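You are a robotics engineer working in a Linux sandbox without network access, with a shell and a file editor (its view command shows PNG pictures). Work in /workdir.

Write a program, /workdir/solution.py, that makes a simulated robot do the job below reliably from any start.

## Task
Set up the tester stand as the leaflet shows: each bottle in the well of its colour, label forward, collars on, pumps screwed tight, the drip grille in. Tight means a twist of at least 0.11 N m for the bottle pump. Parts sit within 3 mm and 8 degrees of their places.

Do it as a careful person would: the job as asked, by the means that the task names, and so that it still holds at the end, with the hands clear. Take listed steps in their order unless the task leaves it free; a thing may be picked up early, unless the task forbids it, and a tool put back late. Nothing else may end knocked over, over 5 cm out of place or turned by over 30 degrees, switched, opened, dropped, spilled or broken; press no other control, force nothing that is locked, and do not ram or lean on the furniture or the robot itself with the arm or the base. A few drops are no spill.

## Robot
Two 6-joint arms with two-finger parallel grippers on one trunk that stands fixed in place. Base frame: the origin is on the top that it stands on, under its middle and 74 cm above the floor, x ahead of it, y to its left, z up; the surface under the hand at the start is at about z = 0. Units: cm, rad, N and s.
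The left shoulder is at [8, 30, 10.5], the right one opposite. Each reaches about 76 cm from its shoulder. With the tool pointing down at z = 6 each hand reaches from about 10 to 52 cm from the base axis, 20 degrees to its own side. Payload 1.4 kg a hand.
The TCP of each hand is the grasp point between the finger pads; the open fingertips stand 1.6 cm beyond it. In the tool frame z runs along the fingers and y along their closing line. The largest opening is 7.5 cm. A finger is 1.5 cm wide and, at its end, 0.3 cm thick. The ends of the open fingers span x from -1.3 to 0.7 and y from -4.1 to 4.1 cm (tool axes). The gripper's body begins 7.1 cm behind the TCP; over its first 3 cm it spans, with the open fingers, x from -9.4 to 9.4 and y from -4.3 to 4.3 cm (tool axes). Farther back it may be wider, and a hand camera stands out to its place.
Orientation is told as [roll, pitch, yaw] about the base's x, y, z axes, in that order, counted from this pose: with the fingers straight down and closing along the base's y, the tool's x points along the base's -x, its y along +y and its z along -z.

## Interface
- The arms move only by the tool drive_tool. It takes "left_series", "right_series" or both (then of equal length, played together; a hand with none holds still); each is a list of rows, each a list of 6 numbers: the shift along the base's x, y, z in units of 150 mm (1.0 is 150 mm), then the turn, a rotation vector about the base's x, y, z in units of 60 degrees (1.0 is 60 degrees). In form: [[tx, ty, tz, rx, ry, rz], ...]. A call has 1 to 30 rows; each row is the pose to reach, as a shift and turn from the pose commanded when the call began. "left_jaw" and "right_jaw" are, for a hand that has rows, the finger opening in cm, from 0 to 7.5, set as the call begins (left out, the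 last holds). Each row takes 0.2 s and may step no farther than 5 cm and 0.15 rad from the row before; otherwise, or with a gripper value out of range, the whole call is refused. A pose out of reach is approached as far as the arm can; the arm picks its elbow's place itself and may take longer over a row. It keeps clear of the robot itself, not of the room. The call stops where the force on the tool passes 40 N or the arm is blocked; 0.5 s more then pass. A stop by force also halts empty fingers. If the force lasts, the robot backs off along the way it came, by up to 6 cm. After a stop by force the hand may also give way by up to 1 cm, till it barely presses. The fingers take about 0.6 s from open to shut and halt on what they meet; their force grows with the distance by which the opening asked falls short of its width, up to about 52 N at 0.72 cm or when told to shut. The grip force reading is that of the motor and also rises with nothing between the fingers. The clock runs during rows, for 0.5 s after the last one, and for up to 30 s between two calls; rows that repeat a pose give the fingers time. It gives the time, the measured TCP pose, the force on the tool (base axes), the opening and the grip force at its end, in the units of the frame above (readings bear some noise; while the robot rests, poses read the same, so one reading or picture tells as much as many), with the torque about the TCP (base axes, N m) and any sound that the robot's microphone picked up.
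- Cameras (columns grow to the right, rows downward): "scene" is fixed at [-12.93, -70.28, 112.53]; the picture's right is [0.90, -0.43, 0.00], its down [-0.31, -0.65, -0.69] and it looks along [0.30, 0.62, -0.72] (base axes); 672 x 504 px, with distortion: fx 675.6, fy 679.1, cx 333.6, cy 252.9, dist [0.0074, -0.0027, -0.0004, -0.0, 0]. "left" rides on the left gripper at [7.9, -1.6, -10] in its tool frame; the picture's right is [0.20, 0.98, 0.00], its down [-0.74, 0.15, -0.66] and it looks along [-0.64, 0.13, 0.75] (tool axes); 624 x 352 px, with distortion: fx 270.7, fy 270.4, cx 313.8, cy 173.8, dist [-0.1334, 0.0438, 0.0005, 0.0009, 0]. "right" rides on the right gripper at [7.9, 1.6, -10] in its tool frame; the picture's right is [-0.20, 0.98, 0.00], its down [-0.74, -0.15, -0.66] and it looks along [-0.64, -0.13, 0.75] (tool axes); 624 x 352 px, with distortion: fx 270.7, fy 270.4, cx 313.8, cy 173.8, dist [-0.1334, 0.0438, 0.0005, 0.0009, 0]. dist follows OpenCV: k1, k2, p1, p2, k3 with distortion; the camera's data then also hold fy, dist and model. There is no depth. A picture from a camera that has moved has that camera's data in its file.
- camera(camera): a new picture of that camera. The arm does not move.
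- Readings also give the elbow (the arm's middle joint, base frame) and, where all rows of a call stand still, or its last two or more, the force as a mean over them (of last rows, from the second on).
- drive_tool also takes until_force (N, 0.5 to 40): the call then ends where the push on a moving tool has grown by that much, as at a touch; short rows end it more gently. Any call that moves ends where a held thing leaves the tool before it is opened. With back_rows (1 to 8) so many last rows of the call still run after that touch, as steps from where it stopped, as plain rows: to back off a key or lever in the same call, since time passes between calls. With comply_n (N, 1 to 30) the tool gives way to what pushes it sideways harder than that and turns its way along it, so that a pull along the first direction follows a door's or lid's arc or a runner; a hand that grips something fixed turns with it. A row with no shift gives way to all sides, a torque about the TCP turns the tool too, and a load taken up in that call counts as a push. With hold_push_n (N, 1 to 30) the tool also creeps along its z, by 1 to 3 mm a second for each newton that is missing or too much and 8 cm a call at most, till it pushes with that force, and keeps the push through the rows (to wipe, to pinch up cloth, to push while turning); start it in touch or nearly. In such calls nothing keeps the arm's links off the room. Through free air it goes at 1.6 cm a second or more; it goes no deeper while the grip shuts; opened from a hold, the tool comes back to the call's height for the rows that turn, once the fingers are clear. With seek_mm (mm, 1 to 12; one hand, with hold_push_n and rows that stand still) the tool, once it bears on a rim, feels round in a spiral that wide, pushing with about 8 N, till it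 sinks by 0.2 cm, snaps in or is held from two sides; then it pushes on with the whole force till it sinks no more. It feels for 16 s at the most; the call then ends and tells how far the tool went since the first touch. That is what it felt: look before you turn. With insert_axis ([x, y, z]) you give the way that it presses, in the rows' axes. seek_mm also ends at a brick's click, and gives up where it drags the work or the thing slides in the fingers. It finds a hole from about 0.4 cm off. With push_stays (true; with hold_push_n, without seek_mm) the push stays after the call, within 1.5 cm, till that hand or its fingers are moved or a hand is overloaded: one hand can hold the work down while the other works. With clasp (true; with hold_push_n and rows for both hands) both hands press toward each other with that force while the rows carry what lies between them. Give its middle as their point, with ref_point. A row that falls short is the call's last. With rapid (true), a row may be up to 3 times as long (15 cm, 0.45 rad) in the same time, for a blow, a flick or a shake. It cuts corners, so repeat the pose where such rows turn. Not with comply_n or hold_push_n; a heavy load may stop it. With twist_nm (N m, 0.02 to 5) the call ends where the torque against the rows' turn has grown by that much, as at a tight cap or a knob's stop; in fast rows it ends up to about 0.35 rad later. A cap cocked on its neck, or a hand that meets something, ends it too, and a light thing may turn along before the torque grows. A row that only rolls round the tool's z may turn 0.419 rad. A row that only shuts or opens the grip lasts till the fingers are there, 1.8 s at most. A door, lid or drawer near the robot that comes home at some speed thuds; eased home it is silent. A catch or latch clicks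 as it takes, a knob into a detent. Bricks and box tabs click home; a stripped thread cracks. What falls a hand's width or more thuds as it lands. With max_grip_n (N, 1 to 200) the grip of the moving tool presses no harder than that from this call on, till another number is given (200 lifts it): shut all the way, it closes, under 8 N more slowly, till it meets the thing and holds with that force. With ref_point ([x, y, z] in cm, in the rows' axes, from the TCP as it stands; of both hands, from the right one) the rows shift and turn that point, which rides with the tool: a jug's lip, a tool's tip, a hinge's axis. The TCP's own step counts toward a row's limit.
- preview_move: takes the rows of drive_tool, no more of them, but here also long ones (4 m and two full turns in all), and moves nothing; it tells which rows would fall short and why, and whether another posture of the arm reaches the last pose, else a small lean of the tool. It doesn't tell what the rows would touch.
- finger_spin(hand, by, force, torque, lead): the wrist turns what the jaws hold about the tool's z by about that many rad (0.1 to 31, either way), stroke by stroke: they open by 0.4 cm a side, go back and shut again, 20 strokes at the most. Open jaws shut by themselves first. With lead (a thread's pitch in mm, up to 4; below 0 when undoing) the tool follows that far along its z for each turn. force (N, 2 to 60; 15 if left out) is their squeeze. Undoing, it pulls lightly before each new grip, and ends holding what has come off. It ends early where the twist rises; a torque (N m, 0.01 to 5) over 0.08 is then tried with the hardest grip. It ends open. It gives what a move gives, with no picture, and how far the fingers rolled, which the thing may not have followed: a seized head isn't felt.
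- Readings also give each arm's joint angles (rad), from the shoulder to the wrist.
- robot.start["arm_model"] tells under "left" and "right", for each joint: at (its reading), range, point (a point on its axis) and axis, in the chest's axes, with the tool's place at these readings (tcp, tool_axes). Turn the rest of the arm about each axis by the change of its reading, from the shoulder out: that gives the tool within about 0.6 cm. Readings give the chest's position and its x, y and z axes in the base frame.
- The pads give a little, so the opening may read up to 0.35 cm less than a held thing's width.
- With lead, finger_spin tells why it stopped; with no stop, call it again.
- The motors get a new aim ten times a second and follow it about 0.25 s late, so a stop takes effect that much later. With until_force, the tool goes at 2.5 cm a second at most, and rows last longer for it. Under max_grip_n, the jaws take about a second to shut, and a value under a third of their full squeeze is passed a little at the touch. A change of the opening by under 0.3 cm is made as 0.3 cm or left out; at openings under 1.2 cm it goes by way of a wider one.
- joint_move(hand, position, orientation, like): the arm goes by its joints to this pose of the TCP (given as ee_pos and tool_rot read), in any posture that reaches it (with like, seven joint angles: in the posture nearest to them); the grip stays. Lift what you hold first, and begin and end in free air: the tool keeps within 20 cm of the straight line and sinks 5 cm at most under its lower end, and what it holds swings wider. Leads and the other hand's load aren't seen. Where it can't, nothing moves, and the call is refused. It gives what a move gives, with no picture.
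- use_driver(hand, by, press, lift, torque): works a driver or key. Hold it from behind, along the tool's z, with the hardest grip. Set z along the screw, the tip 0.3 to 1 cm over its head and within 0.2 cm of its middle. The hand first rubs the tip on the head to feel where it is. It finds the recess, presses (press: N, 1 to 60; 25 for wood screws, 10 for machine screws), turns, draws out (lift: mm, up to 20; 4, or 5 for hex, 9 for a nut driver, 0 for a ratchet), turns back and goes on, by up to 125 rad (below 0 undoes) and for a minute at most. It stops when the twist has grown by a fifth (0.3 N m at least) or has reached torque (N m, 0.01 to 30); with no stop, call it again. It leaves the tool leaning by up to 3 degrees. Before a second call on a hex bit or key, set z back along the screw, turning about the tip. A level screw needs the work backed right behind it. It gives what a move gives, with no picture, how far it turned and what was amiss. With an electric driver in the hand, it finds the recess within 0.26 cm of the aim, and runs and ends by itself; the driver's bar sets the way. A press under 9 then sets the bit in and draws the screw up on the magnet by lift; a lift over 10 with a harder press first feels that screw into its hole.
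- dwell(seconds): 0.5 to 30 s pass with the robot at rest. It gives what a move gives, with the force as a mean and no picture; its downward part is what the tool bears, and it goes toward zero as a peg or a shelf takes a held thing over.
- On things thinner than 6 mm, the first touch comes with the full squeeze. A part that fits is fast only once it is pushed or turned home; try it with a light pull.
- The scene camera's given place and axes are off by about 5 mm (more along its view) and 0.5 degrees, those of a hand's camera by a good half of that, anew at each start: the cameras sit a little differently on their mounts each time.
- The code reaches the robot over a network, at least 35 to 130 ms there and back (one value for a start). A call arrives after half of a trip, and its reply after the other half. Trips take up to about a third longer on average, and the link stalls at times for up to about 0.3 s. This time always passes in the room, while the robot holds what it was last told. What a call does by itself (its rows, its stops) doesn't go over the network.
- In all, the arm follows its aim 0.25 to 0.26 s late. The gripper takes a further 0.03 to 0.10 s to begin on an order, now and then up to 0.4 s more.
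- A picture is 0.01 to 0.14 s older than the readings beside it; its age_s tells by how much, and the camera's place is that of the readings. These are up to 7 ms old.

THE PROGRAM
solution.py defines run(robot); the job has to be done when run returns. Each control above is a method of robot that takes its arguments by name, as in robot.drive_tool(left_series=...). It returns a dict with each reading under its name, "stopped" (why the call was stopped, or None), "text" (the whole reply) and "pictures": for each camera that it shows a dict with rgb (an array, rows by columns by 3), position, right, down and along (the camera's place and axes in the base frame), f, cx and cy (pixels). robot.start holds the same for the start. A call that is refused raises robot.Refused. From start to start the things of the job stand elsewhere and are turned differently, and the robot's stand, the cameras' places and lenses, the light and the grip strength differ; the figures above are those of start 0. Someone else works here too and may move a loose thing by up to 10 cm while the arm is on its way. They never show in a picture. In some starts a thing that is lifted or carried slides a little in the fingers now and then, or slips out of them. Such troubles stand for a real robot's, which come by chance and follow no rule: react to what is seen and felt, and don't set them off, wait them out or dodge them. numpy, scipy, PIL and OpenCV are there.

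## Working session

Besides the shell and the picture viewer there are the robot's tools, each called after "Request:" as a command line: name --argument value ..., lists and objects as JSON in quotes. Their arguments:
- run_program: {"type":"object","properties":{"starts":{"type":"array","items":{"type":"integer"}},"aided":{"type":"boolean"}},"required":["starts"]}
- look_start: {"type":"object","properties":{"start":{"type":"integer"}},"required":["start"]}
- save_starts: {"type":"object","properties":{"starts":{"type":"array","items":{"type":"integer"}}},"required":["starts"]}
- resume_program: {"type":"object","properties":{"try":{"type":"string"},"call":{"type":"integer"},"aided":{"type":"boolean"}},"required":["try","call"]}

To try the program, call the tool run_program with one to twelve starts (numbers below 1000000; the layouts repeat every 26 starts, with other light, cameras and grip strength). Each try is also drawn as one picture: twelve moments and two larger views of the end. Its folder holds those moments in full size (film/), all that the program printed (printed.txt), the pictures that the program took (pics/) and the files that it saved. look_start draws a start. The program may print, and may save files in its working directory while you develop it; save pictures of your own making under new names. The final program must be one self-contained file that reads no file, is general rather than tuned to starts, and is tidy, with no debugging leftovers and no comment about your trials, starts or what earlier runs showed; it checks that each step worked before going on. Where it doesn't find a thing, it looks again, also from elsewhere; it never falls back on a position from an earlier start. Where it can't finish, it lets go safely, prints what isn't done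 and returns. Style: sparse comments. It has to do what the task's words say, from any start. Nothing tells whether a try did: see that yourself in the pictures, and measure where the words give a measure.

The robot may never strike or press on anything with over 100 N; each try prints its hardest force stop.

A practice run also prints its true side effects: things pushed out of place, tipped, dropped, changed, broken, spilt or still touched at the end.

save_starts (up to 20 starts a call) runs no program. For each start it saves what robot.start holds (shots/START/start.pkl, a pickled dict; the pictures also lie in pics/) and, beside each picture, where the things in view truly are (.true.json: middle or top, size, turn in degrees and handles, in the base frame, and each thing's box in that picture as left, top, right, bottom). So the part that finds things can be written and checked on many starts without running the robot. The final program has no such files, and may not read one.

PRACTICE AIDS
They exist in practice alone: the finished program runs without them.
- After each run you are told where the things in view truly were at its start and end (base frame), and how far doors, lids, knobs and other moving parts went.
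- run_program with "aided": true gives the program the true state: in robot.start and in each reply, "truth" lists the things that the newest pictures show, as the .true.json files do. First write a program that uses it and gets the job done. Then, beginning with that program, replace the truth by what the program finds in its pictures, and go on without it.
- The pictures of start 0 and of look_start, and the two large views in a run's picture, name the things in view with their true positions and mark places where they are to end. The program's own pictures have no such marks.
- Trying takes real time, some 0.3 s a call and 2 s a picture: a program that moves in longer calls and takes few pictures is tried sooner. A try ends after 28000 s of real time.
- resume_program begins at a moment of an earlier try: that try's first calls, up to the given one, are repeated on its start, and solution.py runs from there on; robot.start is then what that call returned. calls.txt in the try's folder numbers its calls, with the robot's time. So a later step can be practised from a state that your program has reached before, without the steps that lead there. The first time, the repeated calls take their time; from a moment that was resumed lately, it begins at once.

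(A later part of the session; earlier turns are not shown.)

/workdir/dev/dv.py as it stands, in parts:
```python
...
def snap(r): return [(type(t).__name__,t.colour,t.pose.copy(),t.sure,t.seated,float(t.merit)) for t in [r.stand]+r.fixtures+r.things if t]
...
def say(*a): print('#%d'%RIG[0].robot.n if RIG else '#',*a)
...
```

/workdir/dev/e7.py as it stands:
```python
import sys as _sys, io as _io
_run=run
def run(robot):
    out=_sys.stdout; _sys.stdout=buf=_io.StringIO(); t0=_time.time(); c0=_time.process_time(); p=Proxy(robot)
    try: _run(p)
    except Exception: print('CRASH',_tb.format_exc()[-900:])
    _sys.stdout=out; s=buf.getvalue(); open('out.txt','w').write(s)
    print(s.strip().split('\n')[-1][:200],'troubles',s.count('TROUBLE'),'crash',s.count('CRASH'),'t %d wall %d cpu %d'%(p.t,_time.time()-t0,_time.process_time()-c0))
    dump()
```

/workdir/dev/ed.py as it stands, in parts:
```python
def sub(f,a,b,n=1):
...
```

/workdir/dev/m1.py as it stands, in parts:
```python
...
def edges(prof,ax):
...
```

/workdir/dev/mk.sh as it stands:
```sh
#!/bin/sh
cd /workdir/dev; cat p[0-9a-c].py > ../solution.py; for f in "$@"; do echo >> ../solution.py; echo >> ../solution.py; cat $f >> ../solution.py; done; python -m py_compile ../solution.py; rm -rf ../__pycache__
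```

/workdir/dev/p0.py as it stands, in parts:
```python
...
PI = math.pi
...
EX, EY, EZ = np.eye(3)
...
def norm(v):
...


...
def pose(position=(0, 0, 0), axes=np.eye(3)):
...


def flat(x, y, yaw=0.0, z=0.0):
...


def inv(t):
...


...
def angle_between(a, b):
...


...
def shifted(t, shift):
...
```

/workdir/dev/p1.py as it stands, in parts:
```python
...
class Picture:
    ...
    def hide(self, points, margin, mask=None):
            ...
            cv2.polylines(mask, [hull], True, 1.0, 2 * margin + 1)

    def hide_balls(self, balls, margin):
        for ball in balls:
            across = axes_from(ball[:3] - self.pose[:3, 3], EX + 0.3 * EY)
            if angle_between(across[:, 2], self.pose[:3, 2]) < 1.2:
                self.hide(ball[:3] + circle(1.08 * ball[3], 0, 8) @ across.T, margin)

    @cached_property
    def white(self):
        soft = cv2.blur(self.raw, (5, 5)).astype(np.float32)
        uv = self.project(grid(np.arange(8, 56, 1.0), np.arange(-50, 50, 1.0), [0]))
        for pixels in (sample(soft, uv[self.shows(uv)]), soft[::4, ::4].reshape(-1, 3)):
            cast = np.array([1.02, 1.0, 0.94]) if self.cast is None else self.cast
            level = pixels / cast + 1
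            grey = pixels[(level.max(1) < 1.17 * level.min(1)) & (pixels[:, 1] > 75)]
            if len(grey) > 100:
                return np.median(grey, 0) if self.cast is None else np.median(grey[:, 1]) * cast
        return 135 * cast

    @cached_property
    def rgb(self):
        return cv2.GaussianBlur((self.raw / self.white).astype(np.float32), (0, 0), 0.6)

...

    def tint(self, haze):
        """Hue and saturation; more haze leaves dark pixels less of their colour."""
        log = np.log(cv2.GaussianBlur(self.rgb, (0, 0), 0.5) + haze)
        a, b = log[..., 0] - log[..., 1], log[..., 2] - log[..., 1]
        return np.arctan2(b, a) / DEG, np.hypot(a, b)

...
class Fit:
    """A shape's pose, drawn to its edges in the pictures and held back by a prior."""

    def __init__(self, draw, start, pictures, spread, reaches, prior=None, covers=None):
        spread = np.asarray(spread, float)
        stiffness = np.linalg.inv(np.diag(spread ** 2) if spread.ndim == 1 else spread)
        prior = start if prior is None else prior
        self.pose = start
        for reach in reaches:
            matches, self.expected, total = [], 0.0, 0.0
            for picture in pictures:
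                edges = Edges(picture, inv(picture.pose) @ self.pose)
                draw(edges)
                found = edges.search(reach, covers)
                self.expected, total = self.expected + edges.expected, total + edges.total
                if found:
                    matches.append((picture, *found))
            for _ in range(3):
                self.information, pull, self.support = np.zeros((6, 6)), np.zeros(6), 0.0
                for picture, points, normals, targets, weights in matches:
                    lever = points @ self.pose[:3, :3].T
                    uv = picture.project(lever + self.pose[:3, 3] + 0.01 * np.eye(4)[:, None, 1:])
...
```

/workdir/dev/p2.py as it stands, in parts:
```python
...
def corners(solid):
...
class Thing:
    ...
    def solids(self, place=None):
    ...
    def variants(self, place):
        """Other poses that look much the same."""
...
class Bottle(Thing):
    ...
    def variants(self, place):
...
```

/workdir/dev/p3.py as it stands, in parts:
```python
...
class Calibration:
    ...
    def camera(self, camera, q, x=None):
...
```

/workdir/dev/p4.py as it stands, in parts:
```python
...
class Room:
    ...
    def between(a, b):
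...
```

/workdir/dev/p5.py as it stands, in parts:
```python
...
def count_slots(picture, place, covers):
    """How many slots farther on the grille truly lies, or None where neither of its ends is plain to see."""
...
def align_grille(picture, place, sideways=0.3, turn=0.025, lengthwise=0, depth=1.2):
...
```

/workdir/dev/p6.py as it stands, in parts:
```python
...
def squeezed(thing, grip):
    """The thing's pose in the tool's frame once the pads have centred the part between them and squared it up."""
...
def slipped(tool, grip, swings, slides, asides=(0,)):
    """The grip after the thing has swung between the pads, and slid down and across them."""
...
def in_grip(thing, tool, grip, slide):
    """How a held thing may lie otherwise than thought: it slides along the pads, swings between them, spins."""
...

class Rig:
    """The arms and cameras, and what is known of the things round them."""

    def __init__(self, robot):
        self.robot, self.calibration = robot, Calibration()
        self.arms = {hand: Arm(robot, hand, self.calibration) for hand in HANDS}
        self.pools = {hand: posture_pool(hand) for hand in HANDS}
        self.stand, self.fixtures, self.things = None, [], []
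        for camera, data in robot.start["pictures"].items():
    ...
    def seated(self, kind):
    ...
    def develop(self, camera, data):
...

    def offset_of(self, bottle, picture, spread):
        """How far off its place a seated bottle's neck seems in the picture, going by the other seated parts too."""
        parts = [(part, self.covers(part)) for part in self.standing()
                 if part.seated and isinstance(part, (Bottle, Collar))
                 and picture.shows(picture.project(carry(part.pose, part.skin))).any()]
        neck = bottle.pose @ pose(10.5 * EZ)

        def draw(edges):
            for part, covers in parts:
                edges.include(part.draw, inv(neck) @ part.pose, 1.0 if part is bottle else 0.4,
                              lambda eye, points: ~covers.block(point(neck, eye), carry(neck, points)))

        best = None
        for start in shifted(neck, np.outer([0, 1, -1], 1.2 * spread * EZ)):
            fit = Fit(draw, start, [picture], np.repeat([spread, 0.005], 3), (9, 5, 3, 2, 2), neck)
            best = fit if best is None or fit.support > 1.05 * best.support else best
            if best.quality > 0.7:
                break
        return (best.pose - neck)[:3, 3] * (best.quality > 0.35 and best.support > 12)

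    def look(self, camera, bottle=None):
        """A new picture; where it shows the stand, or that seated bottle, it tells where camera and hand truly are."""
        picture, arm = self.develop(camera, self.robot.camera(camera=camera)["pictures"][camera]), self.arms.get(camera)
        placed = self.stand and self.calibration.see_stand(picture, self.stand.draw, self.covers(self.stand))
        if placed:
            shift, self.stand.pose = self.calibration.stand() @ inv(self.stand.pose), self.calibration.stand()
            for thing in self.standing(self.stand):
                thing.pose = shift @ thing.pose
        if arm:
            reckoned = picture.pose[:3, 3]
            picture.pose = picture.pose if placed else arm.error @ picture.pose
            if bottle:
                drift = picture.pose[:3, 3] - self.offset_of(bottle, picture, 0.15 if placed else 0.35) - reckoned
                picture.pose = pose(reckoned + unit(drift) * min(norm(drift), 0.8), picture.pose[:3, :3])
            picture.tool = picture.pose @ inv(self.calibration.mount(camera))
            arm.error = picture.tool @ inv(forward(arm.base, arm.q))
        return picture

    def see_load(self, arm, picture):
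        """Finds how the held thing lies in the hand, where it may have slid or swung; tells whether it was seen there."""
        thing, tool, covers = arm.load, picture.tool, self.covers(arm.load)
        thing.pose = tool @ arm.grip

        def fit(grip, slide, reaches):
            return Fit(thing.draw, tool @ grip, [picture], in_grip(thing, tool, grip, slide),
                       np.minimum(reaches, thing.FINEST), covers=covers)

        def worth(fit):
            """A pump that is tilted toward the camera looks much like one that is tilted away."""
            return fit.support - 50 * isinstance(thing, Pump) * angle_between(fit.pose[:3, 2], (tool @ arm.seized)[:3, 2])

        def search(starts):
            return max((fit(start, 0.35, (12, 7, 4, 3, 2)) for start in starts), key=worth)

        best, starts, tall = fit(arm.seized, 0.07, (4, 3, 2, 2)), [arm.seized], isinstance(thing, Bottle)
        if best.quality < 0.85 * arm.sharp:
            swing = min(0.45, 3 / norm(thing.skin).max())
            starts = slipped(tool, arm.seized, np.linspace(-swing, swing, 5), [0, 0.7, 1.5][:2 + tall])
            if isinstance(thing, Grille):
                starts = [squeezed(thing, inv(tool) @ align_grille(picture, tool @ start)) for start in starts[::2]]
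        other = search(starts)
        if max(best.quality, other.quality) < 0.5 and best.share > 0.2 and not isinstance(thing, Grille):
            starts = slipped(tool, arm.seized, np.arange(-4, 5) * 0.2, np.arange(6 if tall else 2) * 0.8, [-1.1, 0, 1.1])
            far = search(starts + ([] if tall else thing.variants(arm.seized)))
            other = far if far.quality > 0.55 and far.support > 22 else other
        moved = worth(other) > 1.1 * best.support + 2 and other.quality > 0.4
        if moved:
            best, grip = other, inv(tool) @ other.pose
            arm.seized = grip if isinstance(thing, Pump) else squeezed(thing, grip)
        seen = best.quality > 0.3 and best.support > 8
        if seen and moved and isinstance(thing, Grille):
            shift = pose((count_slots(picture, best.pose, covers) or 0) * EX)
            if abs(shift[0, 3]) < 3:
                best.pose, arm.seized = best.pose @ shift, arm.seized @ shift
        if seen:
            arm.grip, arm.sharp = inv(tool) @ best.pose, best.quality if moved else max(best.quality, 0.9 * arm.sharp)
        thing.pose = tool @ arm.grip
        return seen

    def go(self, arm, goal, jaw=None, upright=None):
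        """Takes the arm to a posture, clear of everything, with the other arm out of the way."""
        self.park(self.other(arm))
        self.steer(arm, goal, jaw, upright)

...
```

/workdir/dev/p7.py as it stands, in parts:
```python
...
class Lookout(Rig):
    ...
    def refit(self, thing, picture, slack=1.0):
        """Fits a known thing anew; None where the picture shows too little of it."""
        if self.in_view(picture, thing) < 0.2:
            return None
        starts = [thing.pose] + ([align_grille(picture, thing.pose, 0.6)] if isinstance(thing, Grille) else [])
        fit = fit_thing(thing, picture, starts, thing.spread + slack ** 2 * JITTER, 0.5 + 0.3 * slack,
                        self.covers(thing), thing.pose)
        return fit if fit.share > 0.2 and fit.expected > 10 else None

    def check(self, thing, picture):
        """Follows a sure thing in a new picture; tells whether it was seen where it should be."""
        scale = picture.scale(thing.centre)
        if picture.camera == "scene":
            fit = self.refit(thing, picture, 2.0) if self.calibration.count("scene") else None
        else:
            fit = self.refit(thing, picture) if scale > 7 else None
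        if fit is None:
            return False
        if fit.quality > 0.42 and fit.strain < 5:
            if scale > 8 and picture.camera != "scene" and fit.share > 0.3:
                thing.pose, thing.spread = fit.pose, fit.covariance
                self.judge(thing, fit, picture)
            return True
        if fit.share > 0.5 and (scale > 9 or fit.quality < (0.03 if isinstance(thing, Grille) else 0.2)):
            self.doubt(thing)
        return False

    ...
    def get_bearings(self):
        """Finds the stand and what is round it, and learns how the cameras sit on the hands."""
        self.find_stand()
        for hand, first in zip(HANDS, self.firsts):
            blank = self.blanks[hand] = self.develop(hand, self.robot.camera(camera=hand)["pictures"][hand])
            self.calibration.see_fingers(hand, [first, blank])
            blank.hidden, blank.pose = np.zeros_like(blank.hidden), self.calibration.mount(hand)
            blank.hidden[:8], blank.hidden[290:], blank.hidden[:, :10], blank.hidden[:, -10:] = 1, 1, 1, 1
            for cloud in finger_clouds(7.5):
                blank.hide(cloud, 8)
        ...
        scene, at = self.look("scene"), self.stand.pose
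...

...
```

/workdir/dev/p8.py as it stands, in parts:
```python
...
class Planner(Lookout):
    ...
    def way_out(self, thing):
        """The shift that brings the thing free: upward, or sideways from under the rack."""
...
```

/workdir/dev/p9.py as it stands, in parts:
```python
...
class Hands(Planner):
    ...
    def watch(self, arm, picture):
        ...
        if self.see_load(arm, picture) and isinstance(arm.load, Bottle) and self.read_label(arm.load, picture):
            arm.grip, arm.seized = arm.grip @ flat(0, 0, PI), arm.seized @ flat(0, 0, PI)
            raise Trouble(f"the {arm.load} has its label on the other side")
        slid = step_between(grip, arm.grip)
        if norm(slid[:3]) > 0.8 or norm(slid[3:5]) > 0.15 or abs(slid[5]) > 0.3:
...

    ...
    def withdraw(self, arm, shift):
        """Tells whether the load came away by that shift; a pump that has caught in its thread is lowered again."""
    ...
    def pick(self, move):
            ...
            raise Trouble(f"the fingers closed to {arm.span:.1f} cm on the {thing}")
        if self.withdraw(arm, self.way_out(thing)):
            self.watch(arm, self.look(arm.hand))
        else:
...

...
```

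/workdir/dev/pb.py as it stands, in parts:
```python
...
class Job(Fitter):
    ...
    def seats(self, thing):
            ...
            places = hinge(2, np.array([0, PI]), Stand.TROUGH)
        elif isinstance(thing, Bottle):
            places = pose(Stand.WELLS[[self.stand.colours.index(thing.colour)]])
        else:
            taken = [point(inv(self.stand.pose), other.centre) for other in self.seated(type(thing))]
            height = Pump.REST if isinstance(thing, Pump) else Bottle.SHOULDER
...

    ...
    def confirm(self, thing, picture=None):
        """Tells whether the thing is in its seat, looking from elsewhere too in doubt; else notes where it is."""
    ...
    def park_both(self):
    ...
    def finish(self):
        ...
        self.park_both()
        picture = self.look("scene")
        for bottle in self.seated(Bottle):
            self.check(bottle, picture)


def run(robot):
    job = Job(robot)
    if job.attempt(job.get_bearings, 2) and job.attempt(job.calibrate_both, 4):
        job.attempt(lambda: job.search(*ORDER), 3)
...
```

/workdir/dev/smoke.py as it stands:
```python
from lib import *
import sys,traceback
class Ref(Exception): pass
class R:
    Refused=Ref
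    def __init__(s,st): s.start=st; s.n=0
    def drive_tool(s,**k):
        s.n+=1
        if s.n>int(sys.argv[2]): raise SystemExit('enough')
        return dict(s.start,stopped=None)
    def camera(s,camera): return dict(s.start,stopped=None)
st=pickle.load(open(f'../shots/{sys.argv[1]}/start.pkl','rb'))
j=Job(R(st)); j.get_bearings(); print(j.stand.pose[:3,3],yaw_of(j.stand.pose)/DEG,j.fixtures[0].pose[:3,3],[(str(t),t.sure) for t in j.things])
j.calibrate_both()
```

```bash
cd /workdir/dev; grep -n "def fit_thing" -A22 p5.py; grep -n "Fit(" p?.py | cut -c1-170; sed -n '/^class Arm/,$p' p4.py
```

```text
9:def fit_thing(thing, picture, starts, spread, reach, covers=None, prior=None):
10-    """The best fit from several starts; reach is how far off, in cm, the nearest start may be."""
11-    def fit(start, pixels):
12-        return Fit(thing.draw, start, [picture], spread, pixels, start if prior is None else prior, covers)
13-
14-    def merit(fit):
15-        return fit.support * math.sqrt(fit.quality) * thing.odds(fit.pose) - 0.5 * fit.strain ** 2
16-
17-    first = float(np.clip(round(reach * picture.scale(starts[0][:3, 3])), 2, min(24, thing.FINEST)))
18-    rough = [r for r in (first, round(first / 2), round(first / 4)) if r > 3] + [min(first, 3)]
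19-    best = max((fit(start, rough) for start in starts), key=merit)
20-    if prior is None and best.quality > 0.25:
21-        best = max([best] + [fit(other, rough[-3:]) for other in thing.variants(best.pose)], key=merit)
22-    best = fit(best.pose, (2, 2))
23-    if isinstance(thing, Grille):
24-        shift = count_slots(picture, best.pose, covers) or 0
25-        best.pose = best.pose @ pose(shift * (prior is None or abs(shift) < 3) * EX)
26-    return best
27-
28-
29-def blobs(picture, paint, free, z, areas):
30-    """Patches of a paint whose size would be within areas (square cm) at the height z: their middle pixels."""
31-    mask = ((picture.mask(paint) > 0.5) & free).astype(np.uint8)
p3.py:72:        fit = Fit(lambda edges: draw_fingers(edges, pictures[0].width), np.eye(4), pictures, spread, (16, 10, 6, 3, 2, 2))
p3.py:100:            fit = Fit(draw, guess, [picture], spread, reaches, start, covers)
p5.py:12:        return Fit(thing.draw, start, [picture], spread, pixels, start if prior is None else prior, covers)
p6.py:127:            fit = Fit(draw, start, [picture], np.repeat([spread, 0.005], 3), (9, 5, 3, 2, 2), neck)
p6.py:157:            return Fit(thing.draw, tool @ grip, [picture], in_grip(thing, tool, grip, slide),
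p7.py:83:                other = Fit(thing.draw, thing.pose @ flat(0, 0, turn), [picture], thing.spread + JITTER, (3, 2, 2),
p9.py:51:        still, risen = (sum(Fit(part.draw, shifted(part.pose, up * EZ), [picture], spread, (6, 4, 2),
pa.py:29:            return Fit(pump.draw, pump.pose, [picture], (0.3, 0.3, 0.4, 0.02, 0.02, 0.02), (10, 6, 3, 2),
class Arm:
    """Joint angles are true ones unless they are called readings; the aim is what the motors are reckoned to be told."""

    def __init__(self, robot, hand, calibration):
        self.robot, self.hand, self.calibration = robot, hand, calibration
        self.read(robot.start)
        self.aim, self.lost, self.sharp, self.setbacks = self.reading.copy(), True, 1.0, 0
        self.load, self.grip, self.seized, self.span = None, np.eye(4), np.eye(4), 0.0
        self.error, self.parked = np.eye(4), False

    def read(self, reply):
        self.reply, hand = reply, self.hand
        axes = Rotation.from_euler("xyz", reply[hand + "_tool_rot"]).as_matrix() @ TOOL_DOWN
        self.shown = pose(reply[hand + "_ee_pos"], axes)
        self.reading = inverse(BASES[hand], self.shown)[0]
        joints = joints_read(hand, reply[hand + "_joint angles"])
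        if np.abs(self.reading - joints).max() > 0.02:
            self.reading = joints
        self.width, self.force = reply[hand + "_gripper_width"], norm(reply[hand + "_contact_force"])

    @property
    def zeros(self):
        return self.calibration.zeros(self.hand)

    @property
    def base(self):
        return self.calibration.base(self.hand)

    @property
    def q(self):
        return self.reading + self.zeros

    @property
    def tool(self):
        return self.error @ forward(self.base, self.q)

    def solve(self, tools):
        return inverse(self.base, tools, self.zeros, self.base - BASES[self.hand])

    def balls(self, width=None):
        balls = gripper_balls(self.hand, self.width if width is None else width)
        if self.load is None:
            return balls
        return np.r_[balls, np.c_[carry(self.grip, self.load.skin), np.zeros(len(self.load.skin))]]

    def friction(self, q):
        """How far each joint stays behind its aim; the shoulder's share grows with the weight that it bears."""
        frames = links(np.zeros(3), q)
        lever = sum(share * norm(frames[k][..., :2, 3]) for k, share in ((2, 0.18), (3, 0.36), (5, 0.36), (6, 0.1)))
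        out = np.tile([0.0055, 0, 0.014, 0.0125, 0.0145, 0.012], (len(q), 1))
        out[:, 1] = 0.0008 * np.maximum(lever - 4, 6)
        return out

    def send(self, aims, jaw=None, **options):
        aims = list(np.clip(aims, LOWER + 0.003, UPPER - 0.003))
        chain, k, base = [self.aim] + aims, 0, BASES[self.hand]
        while k < len(chain) - 1:
            step = displacement(*forward(base, chain[k:k + 2]))
            if norm(step[:3]) > 4.9 or norm(step[3:]) > 0.147:
                chain.insert(k + 1, (chain[k] + chain[k + 1]) / 2)
            else:
                k += 1
        if jaw is not None:
            options[self.hand + "_jaw"] = float(np.clip(jaw, 0, 7.5))
        for part in np.array_split(chain[1:], (len(chain) + 28) // 30):
            rows = displacement(forward(base, self.aim), forward(base, part)) / np.repeat([15, PI / 3], 3)
            self.read(self.robot.drive_tool(**{self.hand + "_series": rows.tolist()}, **options))
            self.aim = part[-1]
            if self.reply["stopped"]:
                self.aim, self.lost = self.reading.copy(), True
                return self.reply["stopped"]
        return None

    def lead(self, path):
        """The aims for a path of postures: past each by what the joints' friction takes."""
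        path = np.array(path) - self.zeros
        senses, sense = [], np.zeros(6)
        for step in np.diff(np.r_[[self.reading], path], axis=0):
            sense = np.where(np.abs(step) > 0.0012 / min(len(path), 4), np.sign(step), sense)
            senses.append(sense)
        return path + self.friction(path) * np.array(senses), sense

    def follow(self, path, free=True, **options):
        """Drives through postures, one a row; in free air, where it ends tells what the aim truly is."""
        aims, sense = self.lead(path)
        stopped = self.send(np.r_[aims, aims[-1:]], **options)
        if stopped and (self.force > 8 or norm(self.q - path[-1]) > 0.06):
            raise HemmedIn(self, f"was {stopped}")
        if free and not stopped and self.force < 16:
            lag, friction = self.aim - self.reading, self.friction(self.reading[None])[0]
            short = np.where(sense != 0, lag - friction * sense, lag - np.clip(lag, -friction, friction))
            self.aim = self.aim - short * np.where(self.lost | (np.abs(short) > 0.011), 0.9, 0.45)
            self.lost = False

    def glide(self, postures, pace=1.0, **options):
        path = [self.q]
        for q in postures:
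            tools = forward(self.base, path[-1] + (q - path[-1]) * np.linspace(0, 1, 9)[:, None])
            steps = displacement(tools[:-1], tools[1:])
            rows = 8 * max(norm(steps[:, :3]).max() / 4.6, norm(steps[:, 3:]).max() / 0.138)
            rows = max(rows, np.abs(q - path[-1]).max() / 0.2) / pace
            path += list(np.linspace(path[-1], q, 2 + int(rows))[1:]) + [q]
        self.follow(path[1:-1], **options)

    def line(self, tool, speed=8.0, exact=True, **options):
        """Drives straight to a pose of the tool, at that many cm a second; unless exact, joints may stop at their ends."""
        step = displacement(self.tool, tool)
        rows = 1 + int(5 * max(norm(step[:3]), 20 * norm(step[3:])) / speed)
        path, margin = self.solve(inv(self.error) @ blend(self.tool, tool, np.arange(1, rows + 1) / rows))
        if exact and margin.min() < -0.03:
            raise Trouble(f"the {self.hand} arm can't reach so far")
        self.follow(path, **options)

    def miss(self, tool, marks, weights=(1, 1, 0.4)):
        """How far the worst of some points of the tool is from where that pose has it."""
        return norm((carry(self.tool, marks) - carry(tool, marks)) * weights).max()

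    def settle(self, tool, within, marks=np.outer([-3, 1], EZ), weights=(1, 1, 0.4)):
        for _ in range(4):
            if self.miss(tool, marks, weights) < within or self.force > 16:
                break
            self.line(tool)

    def jaws(self, width, force=200):
        if self.send([self.aim], width, max_grip_n=force):
            raise Trouble(f"the {self.hand} fingers were stopped")

    def let_go(self, width):
        self.load = None
        if self.send([self.aim], width, max_grip_n=200):
            self.jaws(width)
        self.aim, self.lost = self.reading.copy(), True
```

```bash
cd /workdir/dev; cat > /tmp/e.py <<'EOF'
from ed import *
sub('p1.py','''    def tint(self, haze):''','''    @cached_property
    def ridges(self):
        """High on edges that run across the picture, whatever their contrast."""
        slope = np.abs(np.gradient(cv2.GaussianBlur(np.log(self.light + 0.05), (0, 0), 1), axis=0))
        slope /= slope + 0.02
        return slope - cv2.blur(slope, (1, 11))

    def tint(self, haze):''')
sub('p1.py','found = edges.search(reach, covers)','found = edges.search(reach, covers if picture is pictures[0] else None)')
sub('p1.py','''"""A shape's pose, drawn to its edges in the pictures and held back by a prior."""''',
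 '''"""A shape's pose, drawn to its edges in the pictures and held back by a prior; covers apply to the first picture."""''')
sub('p4.py','''        self.error, self.parked = np.eye(4), False

    def read''','''        self.error, self.parked, self.sight = np.eye(4), False, None

    def read''')
sub('p6.py','''class Rig:''','''def unmoved(thing, earlier, grip, picture):
    """Whether a held thing's edges lie in the picture just where they did in an earlier one, with that grip."""
    region = np.zeros_like(picture.hidden)
    for solid in thing.solids(picture.tool @ grip):
        picture.hide(corners(solid), 0, region)
    region = cv2.erode(region, np.ones((1, 9))) * (1 - np.maximum(picture.hidden, earlier.hidden))
    old, new = earlier.ridges * region, picture.ridges * region
    shifts = np.arange(-25, 26)
    match = np.array([np.sum(old * np.roll(new, shift, 0)) for shift in shifts])
    least = 0.12 * math.sqrt(np.sum(old ** 2) * np.sum(new ** 2))
    return match[np.abs(shifts) < 2].max() > max(least, 1.6 * match[np.abs(shifts) > 3].max())


class Rig:''')
between('p6.py','    def see_load(self','    def go(self','''    def see_load(self, arm, picture):
        """Finds how the held thing lies in the hand, where it may have slid or swung; tells whether it was seen there."""
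        thing, tool, covers, pictures = arm.load, picture.tool, self.covers(arm.load), [picture]
        thing.pose, tall = tool @ arm.grip, isinstance(thing, Bottle)
        still = tall and unmoved(thing, *arm.sight, picture)
        if still:
            earlier, arm.seized = arm.sight
            earlier.pose = picture.pose
            pictures.append(earlier)

        def fit(grip, slide, reaches):
            return Fit(thing.draw, tool @ grip, pictures, in_grip(thing, tool, grip, slide),
                       np.minimum(reaches, thing.FINEST), covers=covers)

        def worth(fit):
            """A thing that is tilted toward the camera looks much like one that is tilted away."""
            swing = angle_between(fit.pose[:3, 2], (tool @ arm.seized)[:3, 2])
            return fit.support - {Pump: 50, Bottle: 25}.get(type(thing), 0) * swing

        def search(starts):
            return max((fit(start, 0.2 if still else 0.35, (12, 7, 4, 3, 2)) for start in starts), key=worth)

        best, starts = fit(arm.seized, 0.07, (4, 3, 2, 2)), [arm.seized]
        if best.quality < 0.85 * arm.sharp and not still:
            swing = min(0.45, 3 / norm(thing.skin).max())
            starts = slipped(tool, arm.seized, np.linspace(-swing, swing, 5), [0, 0.7, 1.5][:2 + tall])
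            if isinstance(thing, Grille):
                starts = [squeezed(thing, inv(tool) @ align_grille(picture, tool @ start)) for start in starts[::2]]
        other = search(starts)
        if max(best.quality, other.quality) < 0.5 and best.share > 0.2 and not (still or isinstance(thing, Grille)):
            starts = slipped(tool, arm.seized, np.arange(-4, 5) * 0.2, np.arange(6 if tall else 2) * 0.8, [-1.1, 0, 1.1])
            far = search(starts + ([] if tall else thing.variants(arm.seized)))
            other = far if far.quality > 0.55 and far.support > 22 else other
        moved = worth(other) > 1.1 * best.support + 2 and other.quality > 0.4
        if moved:
            best, grip = other, inv(tool) @ other.pose
            arm.seized = grip if isinstance(thing, Pump) else squeezed(thing, grip)
        seen = still or (best.quality > 0.3 and best.support > 8)
        if seen and moved and isinstance(thing, Grille):
            shift = pose((count_slots(picture, best.pose, covers) or 0) * EX)
            if abs(shift[0, 3]) < 3:
                best.pose, arm.seized = best.pose @ shift, arm.seized @ shift
        if seen:
            arm.grip, arm.sharp = inv(tool) @ best.pose, best.quality if moved else max(best.quality, 0.9 * arm.sharp)
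        if still or (seen and best.quality > 0.6):
            arm.sight = pictures[-1], arm.seized
        thing.pose = tool @ arm.grip
        return seen

''')
sub('p9.py','''arm.seized @ flat(0, 0, PI)
''','''arm.seized @ flat(0, 0, PI)
            arm.sight = picture, arm.seized
''')
sub('p9.py','''        if self.withdraw(arm, self.way_out(thing)):
            self.watch''','''        if isinstance(thing, Bottle):
            arm.sight = self.snap(arm.hand), arm.grip
        if self.withdraw(arm, self.way_out(thing)):
            self.watch''')
sub('p6.py','''    def offset_of(self''','''    def snap(self, camera):
        return self.develop(camera, self.robot.camera(camera=camera)["pictures"][camera])

    def offset_of(self''')
sub('p6.py','''self.develop(camera, self.robot.camera(camera=camera)["pictures"][camera]), self.arms.get(camera)''','''self.snap(camera), self.arms.get(camera)''')
sub('p7.py','''self.develop(hand, self.robot.camera(camera=hand)["pictures"][hand])''','''self.snap(hand)''')
sub('p7.py','''[align_grille(picture, thing.pose, 0.6)] if isinstance(thing, Grille) else [])
        fit =''','''[align_grille(picture, thing.pose, 0.6)] if isinstance(thing, Grille) else [])
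        if isinstance(thing, Bottle) and slack > 2:
            starts += list(shifted(thing.pose, np.outer([-0.9, 0.9], EZ)))
        fit =''')
sub('p7.py','''            fit = self.refit(thing, picture) if scale > 7 else None''','''            stretch = norm((thing.centre - self.arms[picture.camera].base)[:2])
            fit = self.refit(thing, picture, np.interp(stretch, (58, 70), (1, 3))) if scale > 7 else None''')
between('pb.py','''        picture = self.look("scene")
        for bottle''','''

def run(robot)''','''        picture = self.look("scene")
        for bottle in self.seated(Bottle):
            fit = self.refit(bottle, picture, 2.0)
            if fit and fit.share > 0.5 and fit.quality < 0.25:
                self.confirm(bottle)
        self.park_both()
''')
EOF
PYTHONPATH=.:$PYTHONPATH python /tmp/e.py; awk 'length>124' p?.py; grep -n "\.load = \|\.load, arm" p?.py; cat pa.py | sed -n 1,125p
```

```text
p4.py:251:        self.load = None
p9.py:106:        arm.load, arm.grip, arm.span, arm.sharp, arm.setbacks = thing, squeezed(thing, grip), arm.width, 0.8, 0
p9.py:207:        thing, place = arm.load, arm.tool @ arm.grip


# ---------------------------------------------------------------- screwing the pumps down

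YAW_STEP, LEANS, WIDE = 5 * DEG, np.arange(0, 46, 5) * DEG, 7.3
# the grip in N, the rad a row, and the twist in N m that ends the stroke
Stroke = namedtuple("Stroke", "squeeze pace twist")
RUNNING, TIGHTENING, UNDOING = Stroke(25, 0.11, 0.15), Stroke(45, 0.035, 0.25), Stroke(45, 0.07, 0.3)


def over_head(pump, yaws, leans, lift=0.0):
    """Tool poses that have the pump's head between the pads, from above."""
    yaws, leans = np.broadcast_arrays(np.atleast_1d(yaws), leans)
    return shifted(pinching(leaning(yaws, leans), 0 * yaws, 2.35 + lift), point(pump.pose, 3 * EZ) - 3 * EZ)


def heading(arm, thing):
    """The tool's yaw, counted on from the way that the arm points."""
    return outward(arm, thing) + wrap(math.atan2(-arm.tool[0, 1], arm.tool[1, 1]) - outward(arm, thing))


class Fitter(Hands):
    def see_pump(self, arm, pump, bottle, rolled=0.0):
        """Looks at a pump on its bottle, after the fingers have rolled that far, and counts how far it has been wound."""
        picture, before = self.look(arm.hand, bottle), yaw_of(pump.pose)
        pump.pose = levelled(bottle.pose @ pose((Pump.REST - 0.3) * EZ), pump.pose @ flat(0, 0, rolled))

        def fit():
            return Fit(pump.draw, pump.pose, [picture], (0.3, 0.3, 0.4, 0.02, 0.02, 0.02), (10, 6, 3, 2),
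                       covers=self.covers(pump))

        rough = fit()
        if rough.quality > 0.3:
            pump.pose = rough.pose @ flat(0, 0, spout_turn(picture, rough.pose, set(self.of_kind(Pump)) - {pump}))
        surplus = wrap(yaw_of(pump.pose) - before - 0.92 * rolled)
        pump.wound -= 0.92 * rolled + surplus * (abs(surplus) < 0.7)
        if rough.quality <= 0.3:
            raise Trouble("the pump is not seen on its bottle")
        pump.pose = levelled(fit().pose, pump.pose)

    def room_round(self, arm, pump, bottle, q):
        return self.room(arm, pump, bottle, alone=True).clearance(q, gripper_balls(arm.hand, WIDE))

    def stroke_for(self, arm, pump, bottle, turn):
        """The most of that turn that one stroke can give, the fingers clear of the spout: turn, first yaw, lean."""
        middle = outward(arm, pump)
        leans, yaws = grid(LEANS, middle - np.sign(turn) * np.arange(-28, 29) * YAW_STEP).T
        tools = over_head(pump, yaws, leans)
        q, margin = arm.solve(np.array([tools, shifted(tools, 0.6 * EZ)]))
        free = margin.min(0) > 0.04
        free[free] = self.room_round(arm, pump, bottle, q[0, free]) > 0.25
        free = free.reshape(len(LEANS), -1)
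        runs = np.zeros(free.shape)
        for k in range(1, runs.shape[1]):
            runs[:, k] = (runs[:, k - 1] + YAW_STEP) * free[:, k] * free[:, k - 1]
        gaps = pump.spout_gaps(inv(pump.pose) @ tools, 2.7)
        lengths = np.minimum(runs.ravel(), min(abs(turn), 3.3)) * (gaps > 0.25)
        k = np.argmax((lengths > 0) + lengths - 0.5 * leans + 0.3 * np.minimum(gaps, 0.6)
                      - 0.02 * np.abs(yaws - middle + 0.5 * np.sign(turn) * lengths))
        return np.sign(turn) * lengths[k], yaws[k], leans[k]

    def straddle(self, arm, pump, bottle, yaw, lean):
        """Brings the open fingers round the pump's head, at that yaw and lean."""
        if norm(point(arm.tool, PADS) - point(pump.pose, 3 * EZ)) < 1.5:
            now = np.array([heading(arm, pump), angle_between(arm.tool[:3, 2], -EZ)])
            shares = np.linspace(0, 1, 3 + int(norm((yaw, lean) - now) / 0.13))[1:]
            tools = over_head(pump, *(now + np.outer(shares, (yaw, lean) - now)).T, 0.3 * (shares < 1))
            path, margin = arm.solve(inv(arm.error) @ tools)
            if margin.min() > 0 and self.room_round(arm, pump, bottle, path).min() > 0:
                return arm.follow(path)
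            self.back_off(arm, 3)
        q, margin = arm.solve(over_head(pump, yaw, lean + np.arange(5) * 0.12, 2.6))
        self.go(arm, q[np.minimum(margin, self.room_round(arm, pump, bottle, q) / 4).clip(max=0.06).argmax()], WIDE)
        self.see_pump(arm, pump, bottle)
        arm.line(over_head(pump, yaw, lean)[0], 4)

    def turn_pump(self, arm, pump, bottle, turn, stroke):
        """Gives the pump one stroke of at most that turn; tells whether the twist ended it."""
        turn, yaw, lean = self.stroke_for(arm, pump, bottle, turn)
        if not turn:
            raise Trouble(f"the {arm.hand} hand can't turn the pump")
        self.straddle(arm, pump, bottle, yaw, lean)
        self.see_pump(arm, pump, bottle)
        if pump.spout_gaps(inv(pump.pose) @ over_head(pump, yaw, lean), 2.7)[0] < 0.05:
            return False
        arm.settle(over_head(pump, yaw, lean)[0], 0.2)
        arm.jaws(0, stroke.squeeze)
        axis, stopped = point(pump.pose, 3 * EZ), None
        if abs(arm.width - 2.7) < 0.3:
            tools = [shifted(turned(arm.tool, angle * EZ, axis), max(angle / (1 if turn < 0 else 20), -0.3) * EZ)
                     for angle in np.linspace(0, turn, 2 + int(abs(turn) / stroke.pace))[1:]]
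            stopped = arm.send(arm.lead(arm.solve(inv(arm.error) @ np.array(tools))[0])[0], twist_nm=stroke.twist)
        rolled, held = heading(arm, pump) - yaw, abs(arm.width - 2.7) < 0.3
        arm.let_go(WIDE)
        self.see_pump(arm, pump, bottle, rolled)
        return held and "torque" in (stopped or "")

    def screw(self, pump, bottle):
        """Runs the pump down its thread and tightens it; one that binds early is turned back, to be begun anew."""
        arm = max(self.arms.values(), key=lambda arm: np.dot(self.stroke_for(arm, pump, bottle, -PI), (-1, 0, -1))
                  - 0.4 * arm.parked + self.random.uniform(0, pump.failures))
        stops = 0
        for _ in range(24):
            left = Pump.THREAD - pump.wound
            firm = abs(left) < 0.6 or (stops > 0 and (left < 0.3 * Pump.THREAD or pump.begun_anew))
            turn = 0.9 if firm else left - 0.3 if left > 0 else PI
            stopped = self.turn_pump(arm, pump, bottle, -turn, TIGHTENING if firm else RUNNING)
            stops = stops + 1 if stopped else 0
            pump.tight = firm and stops > (1 if abs(Pump.THREAD - pump.wound) < 0.3 else 3)
            if pump.tight or stops > 3 or pump.wound > Pump.THREAD + 3 * PI:
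                break
        for _ in range(5 if stops > 3 and not pump.tight else 0):
            if pump.wound > 0.3:
                self.turn_pump(arm, pump, bottle, pump.wound, UNDOING)
            pump.begun_anew = True
        self.back_off(arm, 3)
        if pump.wound > Pump.THREAD + 3 * PI and not pump.tight:
            pump.seated, pump.wound = False, 0.0
        if not pump.tight:
            raise Trouble("the pump doesn't run down its thread")
```

```bash
cd /workdir/dev; cat >> e7.py <<'EOF'
_unm=unmoved
def unmoved(*a):
    o=_unm(*a)
    if not o: say('  notstill')
    return o
EOF
./mk.sh dv.py e7.py && timeout 500 python smoke.py 39 22 | tail -5
```

```text
[ 43.607 -16.566   0.   ] -46.932988172651186 [63.964  5.624  0.406] [('blue bottle', np.False_), ('pink bottle', np.False_), ('collar', np.False_), ('collar', np.False_), ('collar', np.False_), ('pump', False), ('grille', np.False_)]enough
```

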